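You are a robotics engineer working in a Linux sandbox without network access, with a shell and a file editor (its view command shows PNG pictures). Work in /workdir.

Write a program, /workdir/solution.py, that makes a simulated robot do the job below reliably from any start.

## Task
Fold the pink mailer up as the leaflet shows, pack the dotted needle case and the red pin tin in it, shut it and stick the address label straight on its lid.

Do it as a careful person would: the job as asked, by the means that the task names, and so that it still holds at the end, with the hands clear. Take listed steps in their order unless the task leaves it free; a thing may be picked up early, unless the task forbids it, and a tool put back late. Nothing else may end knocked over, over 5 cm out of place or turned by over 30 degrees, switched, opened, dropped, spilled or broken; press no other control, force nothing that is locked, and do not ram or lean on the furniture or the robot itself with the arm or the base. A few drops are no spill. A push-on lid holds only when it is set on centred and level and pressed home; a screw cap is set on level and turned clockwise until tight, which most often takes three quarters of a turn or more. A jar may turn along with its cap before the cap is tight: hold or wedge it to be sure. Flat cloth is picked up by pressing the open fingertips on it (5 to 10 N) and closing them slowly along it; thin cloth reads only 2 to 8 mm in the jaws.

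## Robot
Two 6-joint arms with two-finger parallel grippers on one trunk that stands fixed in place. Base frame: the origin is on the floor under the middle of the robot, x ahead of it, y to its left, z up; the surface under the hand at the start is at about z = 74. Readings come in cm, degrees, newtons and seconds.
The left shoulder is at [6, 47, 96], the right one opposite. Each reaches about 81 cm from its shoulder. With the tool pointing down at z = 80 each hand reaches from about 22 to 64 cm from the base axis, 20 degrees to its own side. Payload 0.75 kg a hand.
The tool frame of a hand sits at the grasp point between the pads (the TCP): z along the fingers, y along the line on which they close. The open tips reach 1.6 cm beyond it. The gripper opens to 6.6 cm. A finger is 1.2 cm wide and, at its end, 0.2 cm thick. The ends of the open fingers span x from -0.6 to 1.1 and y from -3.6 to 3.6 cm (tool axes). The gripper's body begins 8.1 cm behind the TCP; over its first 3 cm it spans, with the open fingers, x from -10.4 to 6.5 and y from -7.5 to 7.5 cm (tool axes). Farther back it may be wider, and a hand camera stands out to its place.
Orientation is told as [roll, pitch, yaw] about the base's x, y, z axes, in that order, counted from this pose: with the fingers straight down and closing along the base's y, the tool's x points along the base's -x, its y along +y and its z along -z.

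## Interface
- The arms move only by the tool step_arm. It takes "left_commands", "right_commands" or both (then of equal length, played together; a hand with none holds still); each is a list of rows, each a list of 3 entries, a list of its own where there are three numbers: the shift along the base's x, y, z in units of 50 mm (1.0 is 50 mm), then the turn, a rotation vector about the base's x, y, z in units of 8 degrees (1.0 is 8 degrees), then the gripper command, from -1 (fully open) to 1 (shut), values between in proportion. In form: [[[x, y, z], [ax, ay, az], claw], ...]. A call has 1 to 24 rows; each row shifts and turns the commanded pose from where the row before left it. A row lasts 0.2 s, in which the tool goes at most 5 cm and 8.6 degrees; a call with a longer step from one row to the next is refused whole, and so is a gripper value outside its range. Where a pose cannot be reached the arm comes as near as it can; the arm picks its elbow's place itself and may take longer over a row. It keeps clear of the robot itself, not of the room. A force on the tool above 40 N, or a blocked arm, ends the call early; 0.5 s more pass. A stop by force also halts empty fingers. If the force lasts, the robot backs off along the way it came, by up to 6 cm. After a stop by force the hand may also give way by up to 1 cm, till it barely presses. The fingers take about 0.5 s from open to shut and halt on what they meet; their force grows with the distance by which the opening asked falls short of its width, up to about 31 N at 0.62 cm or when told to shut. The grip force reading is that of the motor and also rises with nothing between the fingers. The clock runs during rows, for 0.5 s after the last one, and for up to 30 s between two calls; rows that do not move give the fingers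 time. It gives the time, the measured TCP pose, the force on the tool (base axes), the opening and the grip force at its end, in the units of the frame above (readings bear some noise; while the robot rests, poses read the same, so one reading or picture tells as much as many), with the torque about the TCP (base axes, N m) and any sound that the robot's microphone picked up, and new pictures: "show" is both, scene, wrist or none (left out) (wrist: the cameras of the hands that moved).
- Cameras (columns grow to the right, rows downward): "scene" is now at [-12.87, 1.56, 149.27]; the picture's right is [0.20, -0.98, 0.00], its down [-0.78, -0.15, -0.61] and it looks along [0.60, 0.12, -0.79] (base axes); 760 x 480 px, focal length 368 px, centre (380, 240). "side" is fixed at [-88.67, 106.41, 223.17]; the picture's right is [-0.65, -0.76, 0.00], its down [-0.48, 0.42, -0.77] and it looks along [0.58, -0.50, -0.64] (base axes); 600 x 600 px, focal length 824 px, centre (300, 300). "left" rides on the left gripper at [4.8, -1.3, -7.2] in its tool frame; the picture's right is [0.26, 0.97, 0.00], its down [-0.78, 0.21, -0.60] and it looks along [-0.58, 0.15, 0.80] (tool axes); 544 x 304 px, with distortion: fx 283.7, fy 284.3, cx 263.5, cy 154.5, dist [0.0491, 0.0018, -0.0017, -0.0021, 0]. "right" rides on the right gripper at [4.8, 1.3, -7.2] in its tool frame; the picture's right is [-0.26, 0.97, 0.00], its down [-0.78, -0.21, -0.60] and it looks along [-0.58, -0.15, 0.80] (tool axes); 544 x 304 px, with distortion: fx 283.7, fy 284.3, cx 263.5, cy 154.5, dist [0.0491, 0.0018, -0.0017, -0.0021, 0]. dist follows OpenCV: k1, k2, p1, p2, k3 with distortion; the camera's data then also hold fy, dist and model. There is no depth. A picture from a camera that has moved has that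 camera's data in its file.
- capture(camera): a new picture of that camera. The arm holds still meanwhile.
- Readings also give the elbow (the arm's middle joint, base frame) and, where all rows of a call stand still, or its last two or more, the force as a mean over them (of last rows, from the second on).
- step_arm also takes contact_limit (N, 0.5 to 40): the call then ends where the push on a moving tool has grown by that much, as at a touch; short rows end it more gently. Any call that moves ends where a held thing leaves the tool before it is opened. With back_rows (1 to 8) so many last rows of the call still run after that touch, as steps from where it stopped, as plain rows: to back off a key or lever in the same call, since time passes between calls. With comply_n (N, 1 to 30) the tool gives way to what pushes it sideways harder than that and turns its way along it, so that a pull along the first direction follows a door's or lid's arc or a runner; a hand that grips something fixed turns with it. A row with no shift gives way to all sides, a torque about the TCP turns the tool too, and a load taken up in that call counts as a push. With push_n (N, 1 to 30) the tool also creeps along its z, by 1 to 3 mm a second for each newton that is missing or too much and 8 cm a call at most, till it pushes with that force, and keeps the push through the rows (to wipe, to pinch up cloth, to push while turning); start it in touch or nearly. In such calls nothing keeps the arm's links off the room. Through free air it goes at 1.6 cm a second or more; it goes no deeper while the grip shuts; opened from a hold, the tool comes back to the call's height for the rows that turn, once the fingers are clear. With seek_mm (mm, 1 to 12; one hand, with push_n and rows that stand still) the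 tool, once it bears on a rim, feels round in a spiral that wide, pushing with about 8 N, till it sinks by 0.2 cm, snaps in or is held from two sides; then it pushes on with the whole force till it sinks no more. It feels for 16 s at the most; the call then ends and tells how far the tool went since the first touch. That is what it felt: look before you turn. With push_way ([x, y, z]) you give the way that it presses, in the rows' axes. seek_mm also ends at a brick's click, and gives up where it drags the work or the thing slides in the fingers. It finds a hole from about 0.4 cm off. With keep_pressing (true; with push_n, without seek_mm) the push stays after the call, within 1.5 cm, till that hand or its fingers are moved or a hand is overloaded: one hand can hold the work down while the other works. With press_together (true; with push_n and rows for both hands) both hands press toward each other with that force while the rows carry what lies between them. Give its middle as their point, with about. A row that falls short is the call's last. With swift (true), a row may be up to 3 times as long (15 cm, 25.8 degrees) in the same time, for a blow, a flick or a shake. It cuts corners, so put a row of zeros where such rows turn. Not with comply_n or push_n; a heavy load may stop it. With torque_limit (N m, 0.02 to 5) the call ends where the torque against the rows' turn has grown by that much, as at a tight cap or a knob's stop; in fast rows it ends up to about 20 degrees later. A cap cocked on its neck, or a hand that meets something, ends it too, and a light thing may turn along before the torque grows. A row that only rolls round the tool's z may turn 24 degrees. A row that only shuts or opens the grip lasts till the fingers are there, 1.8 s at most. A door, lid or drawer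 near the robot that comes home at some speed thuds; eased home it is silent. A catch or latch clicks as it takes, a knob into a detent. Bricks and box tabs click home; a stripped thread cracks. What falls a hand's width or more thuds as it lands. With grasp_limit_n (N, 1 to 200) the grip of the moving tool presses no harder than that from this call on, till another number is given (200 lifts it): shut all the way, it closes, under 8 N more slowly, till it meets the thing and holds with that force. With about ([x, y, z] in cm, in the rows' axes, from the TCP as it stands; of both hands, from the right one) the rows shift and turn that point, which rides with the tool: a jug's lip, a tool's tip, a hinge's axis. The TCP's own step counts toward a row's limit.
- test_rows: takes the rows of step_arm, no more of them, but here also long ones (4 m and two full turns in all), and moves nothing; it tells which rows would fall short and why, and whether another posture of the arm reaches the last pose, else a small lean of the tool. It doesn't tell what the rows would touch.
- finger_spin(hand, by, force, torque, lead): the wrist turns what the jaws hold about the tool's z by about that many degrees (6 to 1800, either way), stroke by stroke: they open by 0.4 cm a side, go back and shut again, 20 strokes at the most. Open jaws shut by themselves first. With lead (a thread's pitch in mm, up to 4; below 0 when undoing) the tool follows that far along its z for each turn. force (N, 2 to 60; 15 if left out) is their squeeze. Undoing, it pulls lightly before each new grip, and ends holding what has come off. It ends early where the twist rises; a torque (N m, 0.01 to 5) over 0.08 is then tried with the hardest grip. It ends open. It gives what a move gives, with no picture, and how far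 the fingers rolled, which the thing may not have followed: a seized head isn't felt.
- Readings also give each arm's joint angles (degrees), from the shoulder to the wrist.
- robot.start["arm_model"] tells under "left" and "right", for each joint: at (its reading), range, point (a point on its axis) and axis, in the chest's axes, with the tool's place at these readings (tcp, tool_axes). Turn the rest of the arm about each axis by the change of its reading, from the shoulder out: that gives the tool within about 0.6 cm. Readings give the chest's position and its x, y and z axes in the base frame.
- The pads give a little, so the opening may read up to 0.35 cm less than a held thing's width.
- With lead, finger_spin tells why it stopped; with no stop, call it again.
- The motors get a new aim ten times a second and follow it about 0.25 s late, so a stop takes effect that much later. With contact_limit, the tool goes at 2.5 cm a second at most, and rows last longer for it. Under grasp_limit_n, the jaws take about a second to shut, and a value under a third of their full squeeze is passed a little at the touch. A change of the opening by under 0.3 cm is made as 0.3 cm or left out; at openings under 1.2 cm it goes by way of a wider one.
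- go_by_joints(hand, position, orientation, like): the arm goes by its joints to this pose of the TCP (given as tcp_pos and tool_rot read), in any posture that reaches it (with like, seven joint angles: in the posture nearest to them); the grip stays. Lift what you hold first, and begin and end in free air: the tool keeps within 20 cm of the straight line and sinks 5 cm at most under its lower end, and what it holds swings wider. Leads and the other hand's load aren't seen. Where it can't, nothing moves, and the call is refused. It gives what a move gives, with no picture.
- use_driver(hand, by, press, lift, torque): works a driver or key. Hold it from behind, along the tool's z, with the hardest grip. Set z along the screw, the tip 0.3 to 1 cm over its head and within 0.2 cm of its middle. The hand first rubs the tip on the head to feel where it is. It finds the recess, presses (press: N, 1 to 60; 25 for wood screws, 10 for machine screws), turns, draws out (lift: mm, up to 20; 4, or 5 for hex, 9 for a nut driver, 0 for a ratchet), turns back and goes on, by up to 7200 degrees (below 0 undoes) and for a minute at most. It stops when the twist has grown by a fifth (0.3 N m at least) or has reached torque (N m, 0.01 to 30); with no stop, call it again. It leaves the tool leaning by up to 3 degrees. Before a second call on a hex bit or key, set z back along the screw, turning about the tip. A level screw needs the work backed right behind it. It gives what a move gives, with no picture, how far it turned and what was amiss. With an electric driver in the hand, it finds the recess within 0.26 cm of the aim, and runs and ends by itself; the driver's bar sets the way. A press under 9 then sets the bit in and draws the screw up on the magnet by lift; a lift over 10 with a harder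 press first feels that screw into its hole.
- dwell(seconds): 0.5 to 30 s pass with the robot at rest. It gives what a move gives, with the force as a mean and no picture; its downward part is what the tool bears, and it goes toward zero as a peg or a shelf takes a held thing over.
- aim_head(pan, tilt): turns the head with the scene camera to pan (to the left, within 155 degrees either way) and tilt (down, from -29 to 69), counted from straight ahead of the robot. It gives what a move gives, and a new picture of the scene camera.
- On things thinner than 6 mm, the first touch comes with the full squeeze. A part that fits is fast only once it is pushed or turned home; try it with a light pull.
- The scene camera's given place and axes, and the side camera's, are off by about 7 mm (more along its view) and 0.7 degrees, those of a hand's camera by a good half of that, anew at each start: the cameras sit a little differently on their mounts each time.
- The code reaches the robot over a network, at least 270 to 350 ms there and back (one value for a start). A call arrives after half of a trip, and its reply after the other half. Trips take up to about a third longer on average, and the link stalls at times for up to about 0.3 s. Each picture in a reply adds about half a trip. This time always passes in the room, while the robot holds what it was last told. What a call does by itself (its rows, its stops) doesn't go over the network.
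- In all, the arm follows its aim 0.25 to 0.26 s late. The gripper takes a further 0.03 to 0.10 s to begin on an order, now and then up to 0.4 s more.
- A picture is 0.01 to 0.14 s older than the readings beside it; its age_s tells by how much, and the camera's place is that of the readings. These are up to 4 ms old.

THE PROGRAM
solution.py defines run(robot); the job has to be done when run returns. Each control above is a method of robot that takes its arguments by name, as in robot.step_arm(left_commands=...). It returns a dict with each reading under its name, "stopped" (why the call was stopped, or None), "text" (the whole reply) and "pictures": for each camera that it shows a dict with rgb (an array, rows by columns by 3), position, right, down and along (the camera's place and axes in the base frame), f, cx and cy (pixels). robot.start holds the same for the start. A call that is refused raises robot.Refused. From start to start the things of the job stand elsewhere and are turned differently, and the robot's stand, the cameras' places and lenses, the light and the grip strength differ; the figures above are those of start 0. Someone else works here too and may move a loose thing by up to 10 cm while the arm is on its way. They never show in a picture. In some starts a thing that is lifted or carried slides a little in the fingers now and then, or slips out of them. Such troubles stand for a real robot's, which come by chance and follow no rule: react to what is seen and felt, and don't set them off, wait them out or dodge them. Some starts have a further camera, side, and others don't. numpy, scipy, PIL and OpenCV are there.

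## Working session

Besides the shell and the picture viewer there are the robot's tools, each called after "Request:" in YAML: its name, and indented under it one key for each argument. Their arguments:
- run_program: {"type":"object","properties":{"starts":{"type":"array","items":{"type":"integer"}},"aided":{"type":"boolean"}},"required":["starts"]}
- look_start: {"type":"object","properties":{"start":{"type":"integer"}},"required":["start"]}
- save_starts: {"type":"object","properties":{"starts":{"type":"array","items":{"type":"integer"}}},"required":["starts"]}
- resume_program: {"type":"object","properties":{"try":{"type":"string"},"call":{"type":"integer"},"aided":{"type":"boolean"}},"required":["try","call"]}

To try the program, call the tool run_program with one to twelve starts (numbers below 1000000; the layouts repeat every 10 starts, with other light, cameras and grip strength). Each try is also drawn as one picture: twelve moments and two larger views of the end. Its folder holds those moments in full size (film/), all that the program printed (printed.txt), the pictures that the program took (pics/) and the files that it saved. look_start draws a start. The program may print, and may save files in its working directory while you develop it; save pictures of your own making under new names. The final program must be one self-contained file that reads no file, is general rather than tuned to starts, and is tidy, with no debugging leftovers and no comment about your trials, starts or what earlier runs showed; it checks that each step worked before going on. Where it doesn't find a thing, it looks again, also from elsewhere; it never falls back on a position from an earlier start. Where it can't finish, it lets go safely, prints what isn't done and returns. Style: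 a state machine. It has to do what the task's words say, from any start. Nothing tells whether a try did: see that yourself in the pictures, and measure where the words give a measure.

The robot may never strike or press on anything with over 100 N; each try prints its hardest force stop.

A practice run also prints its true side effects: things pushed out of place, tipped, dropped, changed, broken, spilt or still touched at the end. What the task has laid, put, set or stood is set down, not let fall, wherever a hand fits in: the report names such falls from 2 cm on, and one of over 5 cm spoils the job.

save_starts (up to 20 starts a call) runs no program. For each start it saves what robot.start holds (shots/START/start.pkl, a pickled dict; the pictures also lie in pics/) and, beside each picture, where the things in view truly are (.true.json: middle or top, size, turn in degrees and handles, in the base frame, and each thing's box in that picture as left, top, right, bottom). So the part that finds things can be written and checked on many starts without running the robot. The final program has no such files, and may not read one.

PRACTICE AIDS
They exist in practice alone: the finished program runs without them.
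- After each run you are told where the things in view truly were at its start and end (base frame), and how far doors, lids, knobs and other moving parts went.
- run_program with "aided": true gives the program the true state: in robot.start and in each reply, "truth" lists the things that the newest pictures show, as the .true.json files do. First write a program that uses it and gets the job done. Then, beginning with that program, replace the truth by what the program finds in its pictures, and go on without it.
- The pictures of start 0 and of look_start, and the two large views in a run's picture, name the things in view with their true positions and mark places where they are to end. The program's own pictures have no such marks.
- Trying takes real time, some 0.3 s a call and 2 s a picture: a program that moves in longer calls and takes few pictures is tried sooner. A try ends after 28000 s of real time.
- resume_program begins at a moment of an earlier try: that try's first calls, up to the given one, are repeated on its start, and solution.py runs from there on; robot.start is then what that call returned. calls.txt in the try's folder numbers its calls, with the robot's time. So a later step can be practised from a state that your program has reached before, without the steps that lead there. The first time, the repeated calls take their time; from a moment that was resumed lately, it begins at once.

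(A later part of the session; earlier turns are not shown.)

```bash
cd /workdir; cat dev/fold.py
```

```text
# ----------------------------------------------------------------- folding

SQUARE = -90                            # the mailer's yaw when its lid points away from the robot


def rest_angle(bend, held=False):
    """Where a crease comes to rest after it has been bent this far, and perhaps held there a while."""
    return (0.625 if held else 0.55) * max(bend - 8, 0)


def across(R, way):
    """The line on which the jaws close, pointing the same way as `way`."""
    return R[:, 1] * np.sign(R[:, 1] @ way)


def outward(box, name):
    """The way in which a flap points while the mailer lies flat."""
    return box.way(*PANELS[name][2], 0)


def free_edge(box, name, aside):
    """A point on the outer face of a flap's free edge, and the way in which the flap points."""
    _, _, out, outline = PANELS[name]
    u, v = np.multiply(out, np.dot(outline, out).max()) + aside * np.abs(out[::-1])
    return box.at(u, v, -SKIN, name), box.frames[name][0] @ vec(*out, 0)


def stance(box, s, out, ahead, roll):
    """Tool axes for a hand that leans out to side s and towards the front; at roll 0 its camera is on the lid's side."""
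    return leaning(box.way(s * np.tan(np.radians(out)), -np.tan(np.radians(ahead)), 1),
                   box.way(-s * sin(roll), cos(roll), 0))


def spring(box, name, rest, stiffness, radius):
    """The force with which a flap must be pushed at this distance from its crease."""
    angle = box.angle[name]
    return stiffness * max(angle - max(rest, rest_angle(angle)), 0) / radius * box.frames[name][0][:, 2]


def against(box, name, u, v, R):
    """Where the shut fingers go to touch a panel's outer face, their tip before the point (u, v)."""
    axes = box.frames[name][0]
    fingers = np.array([(x, y * (0.2 + 0.25 * back), -back) for back in np.arange(0, 6, 0.25) for y in (-1, 1)
                        for x in np.linspace(-0.6 - 0.42 * back, 0.6 + 0.15 * back, 7)]) @ R.T @ axes
    reach = max(z for x, y, z in fingers if inside_outline(PANELS[name][3], (u + x, v + y)))
    return box.at(u, v, -SKIN - reach, name)


def under_edge(box, name, aside, R, width, out, bite=1.4):
    """Where the hand is when the pad of its outer finger bears a raised flap."""
    edge, way = free_edge(box, name, aside)
    pad = -R[:, 2]
    if way @ out < pad @ out:
        pad = way
    bite = min(bite, (edge[2] - box.place[2] - 0.25) / max(pad[2], 0.01)) if way @ out > 0 else bite
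    return edge - bite * pad - across(R, out) * width / 2


class Folder(Base):
    def hand(self, s):
        """The arm on the side of the mailer where u has this sign."""
        return self.right if s > 0 else self.left

    def room(self, arm, tip, R, width=GAPE):
        """How freely a hand stands at a pose: 1 is enough."""
        return min(ease(arm, tip, R) / 5, 2 * clearance(hull(tip, R, width), self.blocks), 1.5)

    def look_pose(self, s):
        return self.box.at(17 * s, -1.5, 10.5), stance(self.box, s, 5, 4, -90)

    def look(self, *outcomes, shift=1.0, twist=4):
        """Draws both hands back and measures the mailer; each outcome is a guess, {crease: (angle, doubt)}."""
        for attempt in range(3):
            if attempt:
                self.belief.expect(outcomes[0] if outcomes else {})
                self.survey()
            self.travel({self.hand(s): self.look_pose(s) for s in (-1, 1)}, OPEN, show="wrist", grasp_limit_n=200)
            self.views, best, share = [self.view(arm.name) for arm in self.arms], None, 0.0
            for outcome in outcomes or [{}]:
                trial = self.belief.copy()
                trial.expect(outcome)
                trial.loosen(shift, twist)
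                found = trial.observe(self.views, (0, -9, 9), 70)
                self.report("  guess", round(found, 2))
                if found > share:
                    best, share = trial, found
                if share > 0.93:
                    break
            if share > FITS:
                self.adopt(best)
                self.report("look", round(share, 2))
                return
        raise Lost

    def shown(self, name):
        """Whether the last look has confirmed the edges of a panel."""
        for view in self.views:
            view.correct(self.belief.state)
        agree, count = self.belief.agreement(self.views, self.box, [NAMES.index(name)])
        self.report("  shown", name, agree, count)
        return agree >= max(0.45 * count, 5)

    def glance(self, arm):
        """Checks in a hand's picture that the mailer is still about where it was taken to be."""
        before = self.box
        self.belief.loosen(0.7, 2)
        share = self.belief.observe([self.view(arm.name)])
        self.adopt(self.belief)
        self.report("  glance", round(share, 2), self.box.place - before.place, round(self.box.yaw - before.yaw, 1))
        return share > FITS and np.linalg.norm(self.box.place - before.place) < 2.5 and abs(self.box.yaw - before.yaw) < 6

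    def approach(self, poses, grips, back=7):
        """Takes hands to {arm: (tip, R)}, the last stretch along their fingers."""
        paths = {arm: arm.swing_to(tip - back * R[:, 2], R) for arm, (tip, R) in poses.items()}
        longest = max(map(len, paths.values()))
        for arm, (tip, R) in poses.items():
            paths[arm][0].grip = grips[arm]
            paths[arm] += [Way()] * (longest - len(paths[arm])) + [Way(tip - 1.5 * R[:, 2], rows=3), Way(tip, rows=3)]
        self.move(paths, step=4.5, swing=8, grasp_limit_n=200)

    def press(self, arm, force=21):
        """Presses down with the fingertips where they stand, until the arm reads this force."""
        for _ in range(5):
            missing = force - arm.force[2]
            if missing < 3 and arm.push[2]:
                break
            self.go(arm, Way(push=arm.push - np.clip(0.75 * missing, 2, 13) * Z, rows=2), free=False, leading=0)
        self.report("   press", arm.push, arm.force)

    def leave(self, *arms, back=8):
        """Draws hands back along their fingers."""
        self.move({arm: [Way(push=np.zeros(3), rows=2), Way(arm.aimed[0] - back * arm.aimed[1][:, 2])]
                          for arm in arms})

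    def let_go(self, arm, width=3.0, back=7):
        self.insist(arm, Way(push=np.zeros(3)), Way(grip=jaws(width), rows=4))
        self.leave(arm, back=back)

    def free_spot(self, flap):
        """The place along a flap's free edge at which to take it: one where no loose thing is in a finger's way."""
        def space(aside):
            finger = self.box.at(flap[1] * (FLAP_U + 1.2), aside)
            return min([np.linalg.norm(finger - thing.place) - thing.radius for thing in self.things] + [2.5]) - 0.1 * abs(aside)

        if flap[0] == "inner":
            return max((0, -1.7, 1.7, -3.3, 3.3), key=space)
        return 3.2 if flap == "front" else 7.1

    def lift_plan(self, arm, name, aside):
        """The best upright stance and inward tilt for lifting a flat flap, after their score."""
        edge, out = free_edge(self.box, name, aside)[0], outward(self.box, name)
        along, options = np.cross(Z, out), []
        for slant in (0, 0.18, -0.18, 0.36, -0.36):
            for camera in (along, -along):
                R = leaning(Z + slant * along, camera)
                first = self.room(arm, edge - 2.4 * out, turn(7 * along) @ R)
                for tilt in (42, 37, 32, 27):
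                    tilted = turn(-tilt * along) @ R
                    free = min(first, self.room(arm, edge - 6.5 * out + 3 * across(tilted, out), tilted), 1)
                    options.append((4 * free + tilt / 42 - (3 if name == "front" else 1.2) * abs(slant)
                                    - 0.001 * np.linalg.norm(rotvec(R @ arm.aimed[1].T)), R, tilt))
                    if free >= min(first, 1):
                        break
        return max(options, key=lambda option: option[0])

    def lift_edge(self, arm, name, aside):
        """Clamps a flat flap between one fingertip at its edge and one pressed on the card, and tips it up."""
        _, upright, tilt = self.lift_plan(arm, name, aside)
        edge, out = free_edge(self.box, name, aside)[0], outward(self.box, name)
        along = np.cross(Z, out)
        self.report("  lift", name, tilt, round(upright[:, 2] @ along, 2))

        def posed(finger, side, lean, width, **more):
            R = turn(lean * along) @ upright
            return Way(finger - side * across(R, out) * width / 2, R, **more)

        start = posed(edge + 0.6 * out + 5 * Z, 1, 5.5, GAPE)
        self.travel({arm: (start.tip, start.R)}, OPEN, show="wrist")
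        if not self.glance(arm):
            return False
        edge = free_edge(self.box, name, aside)[0]
        start = posed(edge + 0.6 * out + 0.6 * Z, 1, 5.5, GAPE)
        self.go(arm, Way(start.tip + 1.5 * Z, rows=2), Way(start.tip, rows=3), grasp_limit_n=200)
        self.go(arm, Way(rows=5), Way(start.tip - 1.3 * out, rows=10), Way(rows=1), free=False,
                push_n=3, push_way=[0, 0, -1])
        tip, R = arm.pose()
        finger = edge - 0.7 * out + (tip + across(R, out) * GAPE / 2 - edge)[2] * Z
        self.belief.state[POSE[:2]] -= 0.9 * out[:2]
        arm.goal = arm.solve(posed(finger, 1, 5.5, GAPE).tip, start.R, arm.goal)[0]
        arm.told = arm.goal + arm.lead
        steps = [(3.4, GAPE), (2.4, 6.28), (1.3, 5.96)] if name == "front" else [(3.9, GAPE), (2.9, 6.28), (1.9, 5.96), (0.9, 5.64)]
        self.go(arm, posed(finger, 1, *steps[0], push=-10 * Z - 3 * out, rows=4), free=False, leading=0)
        self.press(arm, 24)
        push = arm.push
        self.go(arm, *[posed(finger + 0.115 * max(2.4 - lean, 0) * Z - (GAPE - width) / 4 * out, 1, lean, width,
                             grip=jaws(width), push=push, rows=4) for lean, width in steps[1:]], free=False, leading=0)
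        self.grip(arm, SHUT, 6)
        clamped, (tip, R) = arm.width, arm.aimed
        anchor = tip - across(R, out) * clamped / 2
        for leans in (np.linspace(steps[-1][0], -16, 7), np.linspace(-16, -tilt, 7)):
            self.go(arm, *[posed(anchor, -1, lean, clamped - 0.6 * sin(lean) ** 2, push=push, rows=2)
                           for lean in leans[1:]], free=False)
            self.report("   tilt", round(leans[-1]), round(clamped, 2), arm.width, arm.force)
            held = arm.width > clamped - 1.0
            if not held:
                break
        tip, R = arm.aimed
        self.insist(arm, Way(push=0.6 * push), Way(tip + 0.2 * across(R, out), grip=jaws(arm.width + 0.45), rows=2),
                    Way(anchor + across(R, out) * GAPE / 2 + 0.3 * Z, grip=OPEN, rows=2),
                    Way(tip + out + 3.5 * Z, turn(0.4 * tilt * along) @ R))
        self.belief.expect({name: (rest_angle((1.35 if "ear" in name[0] else 1.0) * tilt) if held else 4, 6)})
        return held

    def route(self, goal):
        """Poses, (place, yaw), through which the mailer slides to a place, its lid away from the robot, clear of things."""
        box, twist = self.box, wrap(SQUARE - self.box.yaw)
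        card, stops = box.local(box.edges()[0][::3]), [(box.place, box.yaw)]
        blocks = self.blocks + [(vec(goal[0] + 28, -70, 70), vec(120, 70, 100))]
        shifts = np.array([(x, y, 0) for x in np.arange(-6, 6.1, 0.5) for y in np.arange(-10, 10.1, 0.5)])
        for k in np.linspace(0, 1, max(int(abs(twist) / 12), 3) + 1):
            yaw, places = box.yaw + k * twist, box.place + k * (goal - box.place) + shifts
            cost = (crowding(places[:, None] + card @ turn(Z * yaw).T, blocks, self.things)
                    + 0.004 * (shifts ** 2).sum(1) + 0.004 * ((places - stops[-1][0]) ** 2).sum(1))
            stops.append((places[cost.argmin()], yaw))
        return stops[1:-1] + [(goal, box.yaw + twist)]

    def carried(self, tip, R, stop):
        """Where a hand that holds the mailer is once the mailer has come to (place, yaw)."""
        Q = turn(Z * (stop[1] - self.box.yaw))
        return stop[0] + Q @ (tip - self.box.place), Q @ R

    def reached(self, arm, tip, R, stops):
        """The first stops of a route, as far as a hand that holds the mailer at this pose can follow it."""
        q = arm.posture(tip, R)[0]
        for k, stop in enumerate(stops):
            pose = self.carried(tip, R, stop)
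            q, miss = arm.solve(*pose, q)
            if miss > 0.1 or np.abs(q[:, None] - arm.limits).min() < 2 or clearance(hull(*pose, 1), self.blocks) < 1:
                return stops[:k]
        return stops

    def take_plan(self, arm, name, aside, stops):
        """The best stance for taking a raised flap, and how much of a route the hand can follow in it."""
        edge, out = free_edge(self.box, name, aside)[0], outward(self.box, name)
        tip, along, options = edge - 2.4 * out + 2 * Z, np.cross(out, Z), []
        for slant in (0, 0.15, -0.15, 0.3, -0.3):
            for camera in (-along, along):
                R = leaning(Z + 0.2 * out + slant * along, camera)
                part = self.reached(arm, tip - 2 * out, R, stops)
                options.append((min(self.room(arm, tip, R), 1) + len(part) / len(stops) - abs(slant)
                                - 0.001 * np.linalg.norm(rotvec(R @ arm.aimed[1].T)), R, part))
        return max(options, key=lambda option: option[0])[1:]

    def hold_plan(self, arm, name, aside, R):
        """Where the other hand holds the mailer down while this one takes a flap."""
        box, holder, options = self.box, self.other(arm), []
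        edge, out = free_edge(box, name, aside)[0], outward(box, name)
        body = np.vstack([hull(edge - 2.4 * out - 5 * R[:, 2], R), hull(edge - 2.4 * out, R), hull(edge - 4.4 * out + 2 * Z, R, 1)])
        spots = [(0, 9), (0, 16), (5, 16), (-5, 16)] if name == "front" else [
            (-name[1] * u, v) for u, v in ((5, aside), (7, aside), (7, aside / 2), (5, 0), (7, -3), (1, aside))]
        for rank, (u, v) in enumerate(spots):
            for lean in (-out, holder.side * Y, unit(holder.side * Y - 1.01 * out)):
                for camera in (out, np.cross(out, Z), np.cross(Z, out)):
                    tip, axes = box.at(u, v, SKIN), leaning(Z + 0.47 * lean, camera)
                    apart = gap(body, np.vstack([hull(tip, axes, 0), hull(tip - 7 * axes[:, 2], axes, 0)]))
                    options.append((min(apart, 4) + 3 * min(self.room(holder, tip, axes, 0), 1) - 0.08 * rank, (tip, axes)))
        return max(options, key=lambda option: option[0])[1]

    def take_flap(self, arm, name, aside, R):
        """Takes a raised flap between the jaws, turning it nearly upright."""
        box, holder, out, ways = self.box, self.other(arm), outward(self.box, name), []
        for k, width in zip(np.linspace(0, 1, 6), (4.5, 4.5, 3.5, 2.5, 1.7, 1.2)):
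            angle = box.angle[name] + k * (76 - box.angle[name])
            bent = box.bent({name: angle - 36 * k, ("rim", name[1]): 12 * k, ("outer", name[1]): 24 * k}
                            if name[0] == "inner" else {name: angle})
            ways.append(Way(under_edge(bent, name, aside, R, width, out, 2.2) - 0.15 * out, R, jaws(width), rows=3))
        start = ways[0].tip + 1.1 * out
        self.travel({arm: (start - 5 * R[:, 2], R)}, jaws(4.5))
        self.approach({arm: (start, R), holder: self.hold_plan(arm, name, aside, R)}, {arm: jaws(4.5), holder: SHUT}, 5)
        self.press(holder)
        self.go(arm, *ways, free=False)
        self.grip(arm, SHUT)
        self.leave(holder, back=7)
        self.travel({holder: (holder.aimed[0] + vec(0, 8 * holder.side, 3), holder.aimed[1])})
        self.travel({holder: self.rest_pose(holder)})
        self.report("  take", arm.width)
        return 0.1 < arm.width < 0.7

    def drag(self, arm, stops):
        """Slides the mailer, held by one hand, through these (place, yaw)."""
        tip, R = arm.aimed
        ways = [Way(*self.carried(tip + 0.4 * Z, R, stop)) for stop in stops]
        self.belief.loosen(2, 8)
        self.go(arm, Way(tip + 0.4 * Z, rows=2), *ways, Way(ways[-1].tip - 0.4 * Z, rows=3), step=1.2, swing=4, holding=True)
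        self.belief.state[POSE] = *stops[-1][0], wrap(stops[-1][1])

    def bend_front(self, target):
        """Pushes the raised front wall over, so far that it springs back to upright."""
        box, arm, holder, ways = self.box, self.right, self.left, []
        rest = box.angle["front"]
        for angle in np.linspace(rest, target, 14):
            bent = box.bent({"front": angle})
            R = stance(box, 1, 8, np.interp(angle, (25, 110), (7, 25)), -90)
            width = np.interp(angle, (60, 130), (GAPE, 4.5))
            ways.append(Way(under_edge(bent, "front", 2.6, R, width, -box.v), R, jaws(width),
                            spring(bent, "front", rest, 0.67, 4.6) * (0.7, 0.7, 1) + 1.5 * box.v * (angle < 70)
                            - 0.4 * max(angle - 142, 0) * Z, rows=2))
        hold = box.at(-4.5, 3.2, SKIN), stance(box, -1, 33, -8, 90)
        self.approach({arm: (ways[0].tip - 1.0 * box.v, ways[0].R), holder: hold}, {arm: ways[0].grip, holder: SHUT}, 6)
        self.press(holder, 25)
        for part in (ways[:8], ways[8:] + [Way(rows=24)]):
            self.go(arm, *part, free=False)
            self.report("   front", box.local(arm.tip) - box.local(arm.aimed[0]), arm.force)
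        back = [way for way in ways[::-1] if way.tip @ box.v > under_edge(box.bent({"front": 84}), "front", 2.6, way.R, 6, -box.v) @ box.v]
        self.go(arm, *[Way(way.tip, way.R, way.grip) for way in back[1::2] + back[-1:]], Way(back[-1].tip - 0.5 * box.v + 5 * Z))
        self.leave(holder)

    @staticmethod
    def ear_pinch(box):
        """The pose in which the fingers lie along the left back ear, slanted towards the lid."""
        R = box.frames["back ear", -1][0]
        return box.at(-9.9, 8.0, 0, ("back ear", -1)), leaning(R @ vec(-cos(36), sin(36), 0), R[:, 1])

    def bend_back(self, target):
        """Pinches the left back ear and rolls the back wall over the base, which the board holds flat."""
        box, arm, ear, ways = self.box, self.left, ("back ear", -1), []
        for angle in np.linspace(max(box.angle["back"], 14), target, 15):
            bent = box.bent({"back": angle, ear: np.interp(angle, (14, 90, 160), (42, 0, -30)),
                             "lid": min(0, 1.7 * (152 - angle))})
            ways.append(Way(*self.ear_pinch(bent), push=-np.interp(angle, (60, 150), (0, 9)) * Z, rows=2))
        self.approach({arm: (ways[0].tip, ways[0].R)}, {arm: jaws(3.2)}, 5)
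        self.grip(arm, SHUT)
        self.report("  pinch", arm.width)
        if not 0.1 < arm.width < 0.7:
            self.leave(arm)
            return
        for part in (ways[1:8], ways[8:] + [Way(rows=24)]):
            self.go(arm, *part, holding=True)
            self.report("   roll", arm.tip - arm.aimed[0], rotvec(arm.pose()[1] @ arm.aimed[1].T), arm.force, arm.width)
        self.go(arm, *ways[-2:6:-1])
        self.grip(arm, jaws(3.5))
        self.leave(arm, back=6)

    def hold_base(self, s):
        """Where the other hand holds the base down while side s is folded."""
        box = self.box
        return box.at(-3.8 * s, 0.3, SKIN), stance(box, -s, 13, 11, 0)

    def ear_ways(self, ear, target):
        """A fingertip's path round an ear's hinge, from behind the ear to the target angle."""
        box, (kind, s), ways = self.box, ear, []
        t, rest, wall = (1 if kind == "back ear" else -1), box.angle[ear], PANELS[ear][0]
        stances = np.array(((40, -24, -100), (44, 0, -118), (44, 14, -162)) if t > 0 else
                           ((34, -10, -55), (42, -8, -80), (42, -9, -105)))
        for angle in np.linspace(-26 if t > 0 else -46, target, 15):
            bent = box.bent({ear: angle, wall: box.angle[wall] + np.interp(angle, (80, 140), (0, 7))})
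            R = stance(box, s, *[np.interp(angle, (0, 75, 150), column) for column in stances.T])
            radius = np.interp(angle, (30, 85, 135), (3.9, 3.2, 4.0))
            height = np.interp(angle, (10, 85, 150), (1.3, 1.8, 1.1))
            ways.append(Way(against(bent, ear, (EAR_U + radius) * s, (HALF_V + height) * t, R), R,
                            push=0.7 * spring(bent, ear, rest, 0.2, radius) * (1 - (angle > 90) * abs(box.v)), rows=2))
            ways[-1].angle = angle
        return ways

    def bend_ears(self, s, ears):
        """Pushes ears of one side far into the box, so that they spring back to square."""
        arm, holder = self.hand(s), self.hand(-s)
        for k, ear in enumerate(ears):
            target = 152 if ear[0] == "back ear" else 147
            ways = self.ear_ways(ear, target)
            poses = {arm: (ways[0].tip, ways[0].R), **({} if k else {holder: self.hold_base(s)})}
            self.approach(poses, {arm: SHUT, holder: SHUT}, 8)
            if not k:
                self.press(holder)
            for part in (ways[1:11], ways[11:] + [Way(rows=16)]):
                self.go(arm, *part, free=False)
                self.report("   ear", self.box.local(arm.tip) - self.box.local(arm.aimed[0]), arm.force)
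            back = [Way(way.tip, way.R) for way in ways[-2::-1] if way.angle > 70]
            self.go(arm, *back, Way(back[-1].tip - 7 * back[-1].R[:, 2]))
            self.belief.expect({ear: (rest_angle(target, True), 10)})
        self.leave(holder, back=9)

    def raise_side(self, s):
        """Pushes a side flap up from the board until it stands by itself."""
        box, arm, holder, flap, out, ways = self.box, self.hand(s), self.hand(-s), ("inner", s), s * self.box.u, []
        aside = self.free_spot(flap)
        for k in np.linspace(0, 1, 10):
            bent = box.bent({("outer", s): box.angle["outer", s] * (1 - k) + 88 * k ** 1.2,
                             ("rim", s): box.angle["rim", s] * (1 - k) + 14 * k, flap: box.angle[flap] * (1 - k) + 28 * k})
            R = stance(box, s, np.interp(k, (0.05, 0.45), (8, 26)), 4, 180)
            width = np.interp(k, (0.4, 1), (GAPE, 4.5))
            ways.append(Way(under_edge(bent, flap, np.interp(k, (0.2, 0.6), (aside, 0)), R, width, out, 1.6 + k), R, jaws(width),
                            (1 + k) * bent.frames[flap][0][:, 2] - out * (1 - k), rows=2))
        self.approach({arm: (ways[0].tip + 0.8 * out, ways[0].R), holder: self.hold_base(s)}, {arm: OPEN, holder: SHUT}, 8)
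        self.press(holder)
        for part in (ways[:4], ways[4:]):
            self.go(arm, *part, free=False)
            self.report("   raise", box.local(arm.tip) - box.local(arm.aimed[0]), arm.force)
        self.go(arm, *[Way(way.tip, way.R, way.grip) for way in ways[-2:4:-1]], Way(ways[5].tip + 0.5 * out + 6 * Z))
        self.leave(holder, back=9)

    def square_wall(self, wall, s):
        """Pinches an ear of a sagging wall and holds the wall upright by it until the crease has set."""
        box, arm, ear, ways = self.box, self.hand(s), (wall + " ear", s), []
        t, lean = (1, 26) if wall == "back" else (-1, -12)
        for angle in np.linspace(box.angle[wall], 92, 3):
            bent = box.bent({wall: angle})
            R = bent.frames[ear][0]
            ways.append(Way(bent.at(s * (EAR_U + 3.1), t * (HALF_V + 2.9), 0, ear),
                            leaning(R @ vec(s * sin(lean), t * cos(lean), 0), -s * t * R[:, 0]), push=-1.5 * len(ways) * Z, rows=3))
        self.approach({arm: (ways[0].tip, ways[0].R)}, {arm: jaws(2.6)}, 5)
        self.grip(arm, SHUT)
        if 0.1 < arm.width < 0.7:
            self.go(arm, *ways[1:], Way(rows=18), free=False)
            self.belief.expect({wall: (84, 4)})
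        self.report("   wall held", arm.width, box.local(arm.tip) - box.local(arm.aimed[0]), arm.force)
        self.let_go(arm, 2.6, 6)

    def press_rim(self, s):
        """Stands a side wall up and bears on its rim with one fingertip, the other one backing the wall.

        That creases the rim, which is too narrow to give before the inner wall does; or it clicks the tab home.
        """
        box, arm, holder, out = self.box, self.hand(s), self.hand(-s), s * self.box.u

        def posed(inward, height, lean=25, roll=102, push=None, rows=3):
            R = stance(box, s, lean, 28, roll)
            return Way(box.at(s * (HALF_U - inward), 2.2, height) - across(R, box.v) * GAPE / 2, R, OPEN, push, rows)

        ways = [posed(-8.6, 4.7), posed(-4.8, 5.7), posed(-2.3, 6.6, push=-out), posed(-0.7, 6.9, push=-2 * out),
                posed(0.35, 6.8, push=-2 * out), posed(0.35, 6.3, 22, 107, -2 * out - 4 * Z)]
        self.approach({arm: (ways[0].tip, ways[0].R), holder: self.hold_base(s)}, {arm: OPEN, holder: SHUT}, 8)
        self.press(holder)
        self.go(arm, *ways[1:], free=False)
        self.report("   on rim", box.local(arm.tip) - box.local(arm.aimed[0]), arm.force)
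        self.press(arm, 14)
        self.go(arm, posed(0.55, 6.1, 18, 109, arm.push - 6 * out - 7 * Z, 5), Way(rows=3), free=False)
        self.report("   broken", box.local(arm.tip) - box.local(arm.aimed[0]), arm.force)
        self.leave(holder, back=9)
        self.travel({holder: self.look_pose(-s)}, OPEN)
        self.go(arm, posed(0.65, 5.75, -2, 113, arm.push + 6 * out, 8), free=False)
        self.press(arm, 28)
        self.go(arm, Way(rows=14), free=False)
        self.report("   creased", box.local(arm.tip) - box.local(arm.aimed[0]), arm.force)
        self.insist(arm, Way(push=np.zeros(3), rows=2), posed(0.2, 6.9, 8, 110), posed(-2.5, 7.2, 15, 106), posed(-5.5, 8.5))

    def roll_ways(self, s):
        """The path on which one finger rolls a curled side flap over the ears while the other stands its wall up."""
        box, out, ways = self.box, s * self.box.u, []
        corner = box.at(s * (HALF_U + SKIN), 0, 5.6)
        for inward, height, lean, force in ((-4.8, 6.3, 33, 0), (0, 6.4, 33, 1), (3.6, 6.4, 33, 1), (3.5, 4.9, 27, 2), (3.4, 3.6, 18, 2),
                                            (3.15, 2.5, 6, 1), (2.95, 1.7, -8, 1)):
            R, finger = stance(box, s, lean, np.interp(lean, (5, 25), (28, 6)), 180), box.at(s * (HALF_U - inward), 0, height)
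            width = max((corner - finger) @ out / cos(lean), (corner - finger) @ across(R, out)) if inward > 0 else 4.5
            ways.append(Way(finger + across(R, out) * width / 2, R, jaws(width), -force * (Z + out * (lean > 20)), rows=5))
        return ways

    def latch(self, arm, way, out):
        """Squeezes a rolled side shut and strokes it down, which sets its tab into the slot."""
        clicks, width = self.clicks, GAPE * (1 - way.grip) / 2
        self.go(arm, way, *[Way(way.tip + across(way.R, out) * (width - narrower) / 2, way.R, jaws(narrower), -2 * Z, rows=3)
                            for narrower in np.linspace(width, 1.6, 4)[1:]], free=False, grasp_limit_n=22)
        self.grip(arm, SHUT, 22)
        self.report("   squeezed", arm.width)
        for limit, force in ((7, 13), (6, 17), (9, 21)):
            if self.clicks == clicks and arm.width < 1.3:
                self.go(arm, Way(rows=3), Way(push=-force * Z, rows=5), Way(rows=6), free=False, grasp_limit_n=limit)
                self.report("   pressed", limit, self.box.local(arm.tip), arm.width, arm.force)

    def roll_side(self, s):
        """Rolls a side flap with a creased rim over the ears and into its slot."""
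        arm, holder, ways = self.hand(s), self.hand(-s), self.roll_ways(s)
        self.approach({arm: (ways[0].tip, ways[0].R), holder: self.hold_base(s)}, {arm: ways[0].grip, holder: SHUT}, 8)
        self.press(holder)
        for part in (ways[1:3], ways[3:5]):
            self.go(arm, *part, free=False)
            self.report("   over", self.box.local(arm.tip) - self.box.local(arm.aimed[0]), arm.force, arm.width)
        self.leave(holder, back=9)
        self.travel({holder: self.look_pose(-s)}, OPEN)
        self.go(arm, *ways[5:], free=False)
        self.report("   over", self.box.local(arm.tip) - self.box.local(arm.aimed[0]), arm.force, arm.width)
        self.latch(arm, ways[-1], s * self.box.u)
        self.let_go(arm, GAPE, 8)
        self.report("   left")
```

```bash
cd /workdir; cat dev/job.py; cat dev/e28.py dev/mk.sh dev/d.sh
```

```text
# ------------------------------------------------------- the state machine

MIDDLE = vec(35.5, -1.5)                # where both arms reach all round the mailer
EAR_HOLD = ("back ear", -1)


class Job(Packer):
    """Each state does one step, measures the outcome, and tells if it worked."""

    def __init__(self, robot):
        super().__init__(robot)
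        self.visits = dict.fromkeys(STATES, 0)
        self.board = None               # the middle of the board, which the flat mailer shows
        self.carrying = False           # the left hand holds a thing
        self.has_label = False          # the right hand holds the label
        self.heard = {}                 # side: the count of clicks before it was first rolled over

    def note_things(self):
        view = self.view("scene")
        self.things = [thing for thing in (spot(name, view, self.level) for name in BERTHS) if thing]

    def get_bearings(self):
        if not self.survey():
            return False
        self.note_things()
        self.blocks = self.blocks[:1]
        label = spot("label", self.view("scene"), self.level + FEEDER) or self.find("label")
        if label is None:
            return False
        self.blocks.append((label.place + (-1.5, -6, -12), label.place + (10.5, 6, 0)))
        self.board = self.box.at(0, 7.35)
        self.report("things", label.place, [thing.place for thing in self.things])
        return self.calibrate()

    def station(self):
        """A place on the board for the flat mailer, near the middle, with room for a hand at its right flap."""
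        def cost(place):
            card = Mailer(place, SQUARE, np.zeros(len(CREASES))).edges()[0]
            return 0.03 * abs(place[1] - MIDDLE[1]) + crowding(card, self.blocks, self.things)

        x, least = max(MIDDLE[0], self.board[0] - 10), self.blocks[1][1][1] + 26
        return min((vec(x, y, self.box.place[2]) for y in least + np.arange(0, 12, 0.5)), key=cost)

    def raised(self, name):
        return self.box.angle[name] + (self.box.angle["rim", name[1]] if name[0] == "inner" else 0) > 11

    def handle(self, stops):
        """The hand and the flap by which the mailer can be dragged farthest, the left back ear if that will do."""
        options = []
        for arm, name in ((self.left, EAR_HOLD), (self.left, ("inner", -1)), (self.right, ("inner", 1)),
                          (self.left, "front"), (self.right, "front"), (self.left, ("inner", 1))):
            aside = self.free_spot(name)
            lift = 4 if self.raised(name) else self.lift_plan(arm, name, aside)[0]
            share = len(self.take_plan(arm, name, aside, stops)[1]) / len(stops)
            options.append((min(lift, 3.6) + share, arm, name, aside))
            if lift > 3.6 and share == 1:
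                break
        return max(options, key=lambda option: option[0])[1:]

    def place_mailer(self):
        goal = self.station()
        arm, name, aside = self.handle(self.route(goal))
        self.report("place", goal, arm.name, name)
        self.travel({self.other(arm): self.rest_pose(self.other(arm))})
        if not self.raised(name) and not self.lift_edge(arm, name, aside):
            self.look()
            return False
        R, stops = self.take_plan(arm, name, aside, self.route(goal))
        taken = self.take_flap(arm, name, aside, R)
        if taken and stops:
            # A side flap straightens out before it pulls the mailer along.
            out, (place, yaw) = outward(self.box, name), stops[-1]
            slack = np.clip((place - self.box.place) @ out, 0, 2.5) * out * (name[0] == "inner")
            self.drag(arm, stops[:-1] + [(place + slack, yaw)])
            self.belief.state[POSE[:3]] -= slack
        self.grip(arm, jaws(4.5))
        self.leave(arm)
        self.look({name: (22, 8), ("outer", name[1]): (8, 6)} if name[0] == "inner" else {name: (43, 8)}, shift=1.5, twist=5)
        return self.box.angle[EAR_HOLD] > 25 and self.stands_at(goal, 3, 9)

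    def stands_at(self, place, shift, twist):
        return np.linalg.norm((self.box.place - place)[:2]) < shift and abs(wrap(self.box.yaw - SQUARE)) < twist

    def lift_flaps(self):
        flaps = ((self.right, "front"), (self.right, ("inner", 1)), (self.left, ("inner", -1)))
        self.survey_pose()
        self.note_things()
        for arm, name in flaps:
            if not self.raised(name):
                if not self.lift_edge(arm, name, self.free_spot(name)):
                    break
                if name != "front":
                    self.travel({arm: self.look_pose(-arm.side)})
        self.look()
        return all(self.raised(name) for _, name in flaps)

    def fold_front(self):
        self.bend_front(150)
        self.look({"front": (88, 5), ("front ear", 1): (-22, 6), ("front ear", -1): (-22, 6)})
        return self.box.angle["front"] > 70

    def fold_back(self):
        self.bend_back(162)
        self.look({"back": (84, 8), EAR_HOLD: (3, 10), ("back ear", 1): (-3, 4), "lid": (-3, 6), "front": (None, 5)},
                  {"back": (None, 12), EAR_HOLD: (None, 10)}, shift=1.5, twist=6)
        return self.box.angle["back"] > 70

    def fold_ears(self, s):
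        ears = [ear for ear in (("back ear", s), ("front ear", s)) if self.box.angle[ear] < 60]
        self.bend_ears(s, ears)
        self.look({"back": (None, 4), "front": (None, 4), ("wing", s): (0, 4)})
        self.belief.expect({ear: (-15, 10) for ear in ears if not self.shown(ear)})
        return all(self.box.angle[ear] > 60 for ear in ears)

    def square_walls(self):
        for wall in ("back", "front"):
            if self.box.angle[wall] < 83:
                self.square_wall(wall, -1)
        self.look()
        return min(self.box.angle["back"], self.box.angle["front"]) > 76

    def stand_side(self, s):
        flap = ("inner", s)
        if self.raised(flap) or self.lift_edge(self.hand(s), flap, self.free_spot(flap)):
            self.raise_side(s)
            self.look({("outer", s): (42, 6), ("rim", s): (4, 3), flap: (18, 6)}, {("outer", s): (None, 10), flap: (None, 8)})
        else:
            self.look()
        return self.box.angle["outer", s] > 30

    def crease_rim(self, s):
        self.heard.setdefault(s, self.clicks)
        self.press_rim(s)
        self.look({("outer", s): (52, 6), ("rim", s): (48, 6), ("inner", s): (36, 14)}, {("outer", s): (48, 10)})
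        return self.box.angle["rim", s] + self.box.angle["inner", s] > 55

    def side_shut(self, s):
        """Looks whether a side wall stands doubled, or has sprung open again."""
        creases = ("outer", s), ("rim", s), ("inner", s)
        walls = {"back": (None, 4), "front": (None, 4)}
        shut = {**walls, **dict(zip(creases, ((90, 2), (79, 2), (101, 2)))), ("back ear", s): (90, 2), ("front ear", s): (90, 2)}
        curled = {**walls, **dict(zip(creases, ((52, 8), (40, 10), (64, 10))))}
        self.look(*((shut,) if self.clicks > self.heard[s] else (curled, shut)), shift=1.5, twist=5)
        return min(self.box.angle[name] for name in creases) > 70

    def fold_side(self, s):
        self.roll_side(s)
        return self.side_shut(s)

    def latch_side(self, s):
        if self.clicks > self.heard[s]:
            return True
        self.press_rim(s)
        return self.side_shut(s) and self.clicks > self.heard[s]

    def centre_box(self):
        goal = vec(max(MIDDLE[0], self.board[0] - 12), MIDDLE[1], self.box.place[2])
        if self.stands_at(goal, 2.2, 6):
            return True
        if self.hold_side(-1):
            self.drag(self.left, [(goal, SQUARE)])
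        self.let_go(self.left)
        self.look()
        return self.stands_at(goal, 2.2, 6)

    def outside(self, name):
        """The thing of this name if it is seen outside the box."""
        thing = self.find(name)
        return thing if thing and (np.abs(self.box.local(thing.place)[:2]) > (HALF_U, HALF_V + 1)).any() else None

    def pack(self, name):
        arm, thing = self.left, self.outside(name)
        if thing is None:
            self.look()
            return self.lies_inside(arm, name)
        if not self.pick(arm, thing):
            self.let_go(arm, GAPE, 9)
            return False
        self.carrying = True
        self.stow(arm, name)
        self.carrying = False
        packed = self.lies_inside(arm, name) or self.outside(name) is None
        self.look()
        return packed

    def fold_wing(self, s):
        if self.hold_side(-s):
            self.bend_wing(s, 130)
            if s > 0 and self.box.angle["tuck"] < 35:
                self.bend_tuck(s, 100)
        self.let_go(self.hand(-s))
        self.look({"lid": (None, 6)})
        return self.box.angle["wing", s] > 55

    def fold_tuck(self):
        if self.box.angle["tuck"] < 35 or self.box.angle["lid"] > 15:
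            if self.hold_side(-1):
                self.bend_tuck(1, 100)
            self.let_go(self.left)
            self.look({"lid": (None, 6)})
        return self.box.angle["tuck"] > 35 and self.box.angle["lid"] < 15

    def square_wings(self):
        self.squeeze_wings(162)
        self.look({"lid": (None, 8)}, shift=1.5, twist=5)
        return min(self.box.angle["wing", s] for s in (-1, 1)) > 86

    def shut_box(self):
        self.shut_lid(1)
        self.look({"lid": (88, 5), "tuck": (92, 2)}, {"lid": (52, 8), "tuck": (43, 10)}, shift=1.5, twist=5)
        return self.box.angle["lid"] > 80

    def fetch_label(self):
        if not self.has_label:
            label = self.find("label")
            self.has_label = label is not None and self.take_label(self.right, label)
        return self.has_label

    def stick_label(self):
        laid = self.lay_label(self.right, self.left)
        self.has_label = False
        return laid

    def finish_label(self):
        label = self.smooth_label(self.left, self.right)
        self.look()
        return (label is not None and abs((label.yaw - self.box.yaw) % 180 - 90) < 8
                and self.box.angle["lid"] > 80)

    def get_clear(self):
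        """Sets down what the left hand carries, lets go of the mailer and draws both hands up."""
        if self.carrying and self.left.width > 4:
            self.set_aside(self.left)
        self.carrying = False
        for arm in self.arms:
            grip = SHUT if self.has_label and arm is self.right else jaws(arm.width + 1.5)
            tip, R = arm.pose()
            rise = max(self.level + 12 - tip[2], 0)
            away = tip + min(rise, 6) * unit(Z - 3 * R[:, 2])
            self.insist(arm, Way(push=np.zeros(3)), Way(grip=grip, rows=3), Way(away), Way(vec(*away[:2], tip[2] + rise)))

    def work(self, state="get bearings"):
        """Goes through the states; gives the one that could not be done, or None."""
        stopped = False
        while state:
            step, arguments, onward, back, tries = STATES[state]
            self.visits[state] += 1
            if self.visits[state] > tries:
                break
            self.report("##", state)
            try:
                if stopped:
                    self.get_clear()
                    if self.board is not None and not self.has_label:
                        self.look({name: (None, 8) for name in CREASES}, shift=2, twist=6)
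                stopped = False
                state = onward if step(self, *arguments) else back or state
            except (Stopped, self.robot.Refused) as stop:
                self.report("STOP", stop)
                stopped, state = True, back or state
            except Lost:
                break
            self.checkpoint(state, stopped)
        return state

    def retire(self):
        """Ends with both hands open, high up and to the sides."""
        self.has_label = False
        for _ in range(3):
            try:
                self.get_clear()
                self.travel({arm: self.rest_pose(arm) for arm in self.arms}, OPEN)
                return
            except (Stopped, self.robot.Refused):
                continue


# state: (step, its arguments, the next state, the state after a failure if not the same, tries)
STATES = {
    "get bearings": (Job.get_bearings, (), "place the mailer", None, 3),
    "place the mailer": (Job.place_mailer, (), "lift the flaps", None, 7),
    "lift the flaps": (Job.lift_flaps, (), "fold the front wall", None, 7),
    "fold the front wall": (Job.fold_front, (), "fold the back wall", "lift the flaps", 3),
    "fold the back wall": (Job.fold_back, (), "fold the left ears", None, 3),
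    "fold the left ears": (Job.fold_ears, (-1,), "fold the right ears", None, 3),
    "fold the right ears": (Job.fold_ears, (1,), "square the walls", None, 3),
    "square the walls": (Job.square_walls, (), "raise the left side", None, 3),
    "raise the left side": (Job.stand_side, (-1,), "crease the left rim", None, 4),
    "crease the left rim": (Job.crease_rim, (-1,), "fold the left side", None, 5),
    "fold the left side": (Job.fold_side, (-1,), "latch the left side", "crease the left rim", 4),
    "latch the left side": (Job.latch_side, (-1,), "raise the right side", "fold the left side", 4),
    "raise the right side": (Job.stand_side, (1,), "crease the right rim", None, 4),
    "crease the right rim": (Job.crease_rim, (1,), "fold the right side", None, 5),
    "fold the right side": (Job.fold_side, (1,), "latch the right side", "crease the right rim", 4),
    "latch the right side": (Job.latch_side, (1,), "centre the box", "fold the right side", 4),
    "centre the box": (Job.centre_box, (), "pack the needle case", None, 5),
    "pack the needle case": (Job.pack, ("needle case",), "pack the pin tin", None, 6),
    "pack the pin tin": (Job.pack, ("pin tin",), "fold the left wing", None, 6),
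    "fold the left wing": (Job.fold_wing, (-1,), "fold the right wing", None, 3),
    "fold the right wing": (Job.fold_wing, (1,), "fold the tuck", None, 3),
    "fold the tuck": (Job.fold_tuck, (), "square the wings", None, 6),
    "square the wings": (Job.square_wings, (), "shut the lid", None, 6),
    "shut the lid": (Job.shut_box, (), "fetch the label", "fold the tuck", 3),
    "fetch the label": (Job.fetch_label, (), "stick the label on", None, 4),
    "stick the label on": (Job.stick_label, (), "smooth the label", "fetch the label", 3),
    "smooth the label": (Job.finish_label, (), None, None, 2),
}


def run(robot):
    job = Job(robot)
    stuck = job.work()
    job.retire()
    names = list(STATES)
    print("Not done: " + ", ".join(names[names.index(stuck):]) + "." if stuck else "The mailer is folded, packed, shut and labelled.")
def tweak(j,state):
    STATES["latch the left side"]=STATES["latch the left side"][:2]+(None,)+STATES["latch the left side"][3:]
    for k in j.visits: j.visits[k]=0
    for k in ('crease the left rim','fold the left side','latch the left side'): STATES[k]=STATES[k][:4]+(1,)
    if state=='fold the left side' and j.box.angle['outer',-1]<30: return 'raise the left side'
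#!/bin/bash
cd /workdir; python3 dev/build.py geo.py arm.py room.py model.py sight.py base.py fold.py lid.py things.py pack.py job.py dbg.py "$@"
#!/bin/bash
# d.sh starts [first state regex] : compact dry-run warnings
cd /workdir; python3 dev/dry.py $1 2>&1 | awk -v s="${2:-bearings}" '/^##/&&$0~s{p=1} /== start/{p=0;print;next} p||/rror|File/' | grep "\[[a-z_]*:\|==\|rror\|File\|^sim\|^END\|^place\|STOP${K:+\|$K}" | sed -E "s/[lr] finger-(front|tuck|lid|\('(rim|wing)', -?1\)) -?0\.[0-9] @[0-9]+;? ?//g; s/[lr] rail-tuck -?0\.[0-9] @[0-9]+;? ?//g; s/[lr] tips-table 0\.[0-9] @[0-9]+;? ?//g${X:+; $X}" | grep -v "\] *$" | uniq | cut -c1-${W:-170} | head -${N:-40}
```

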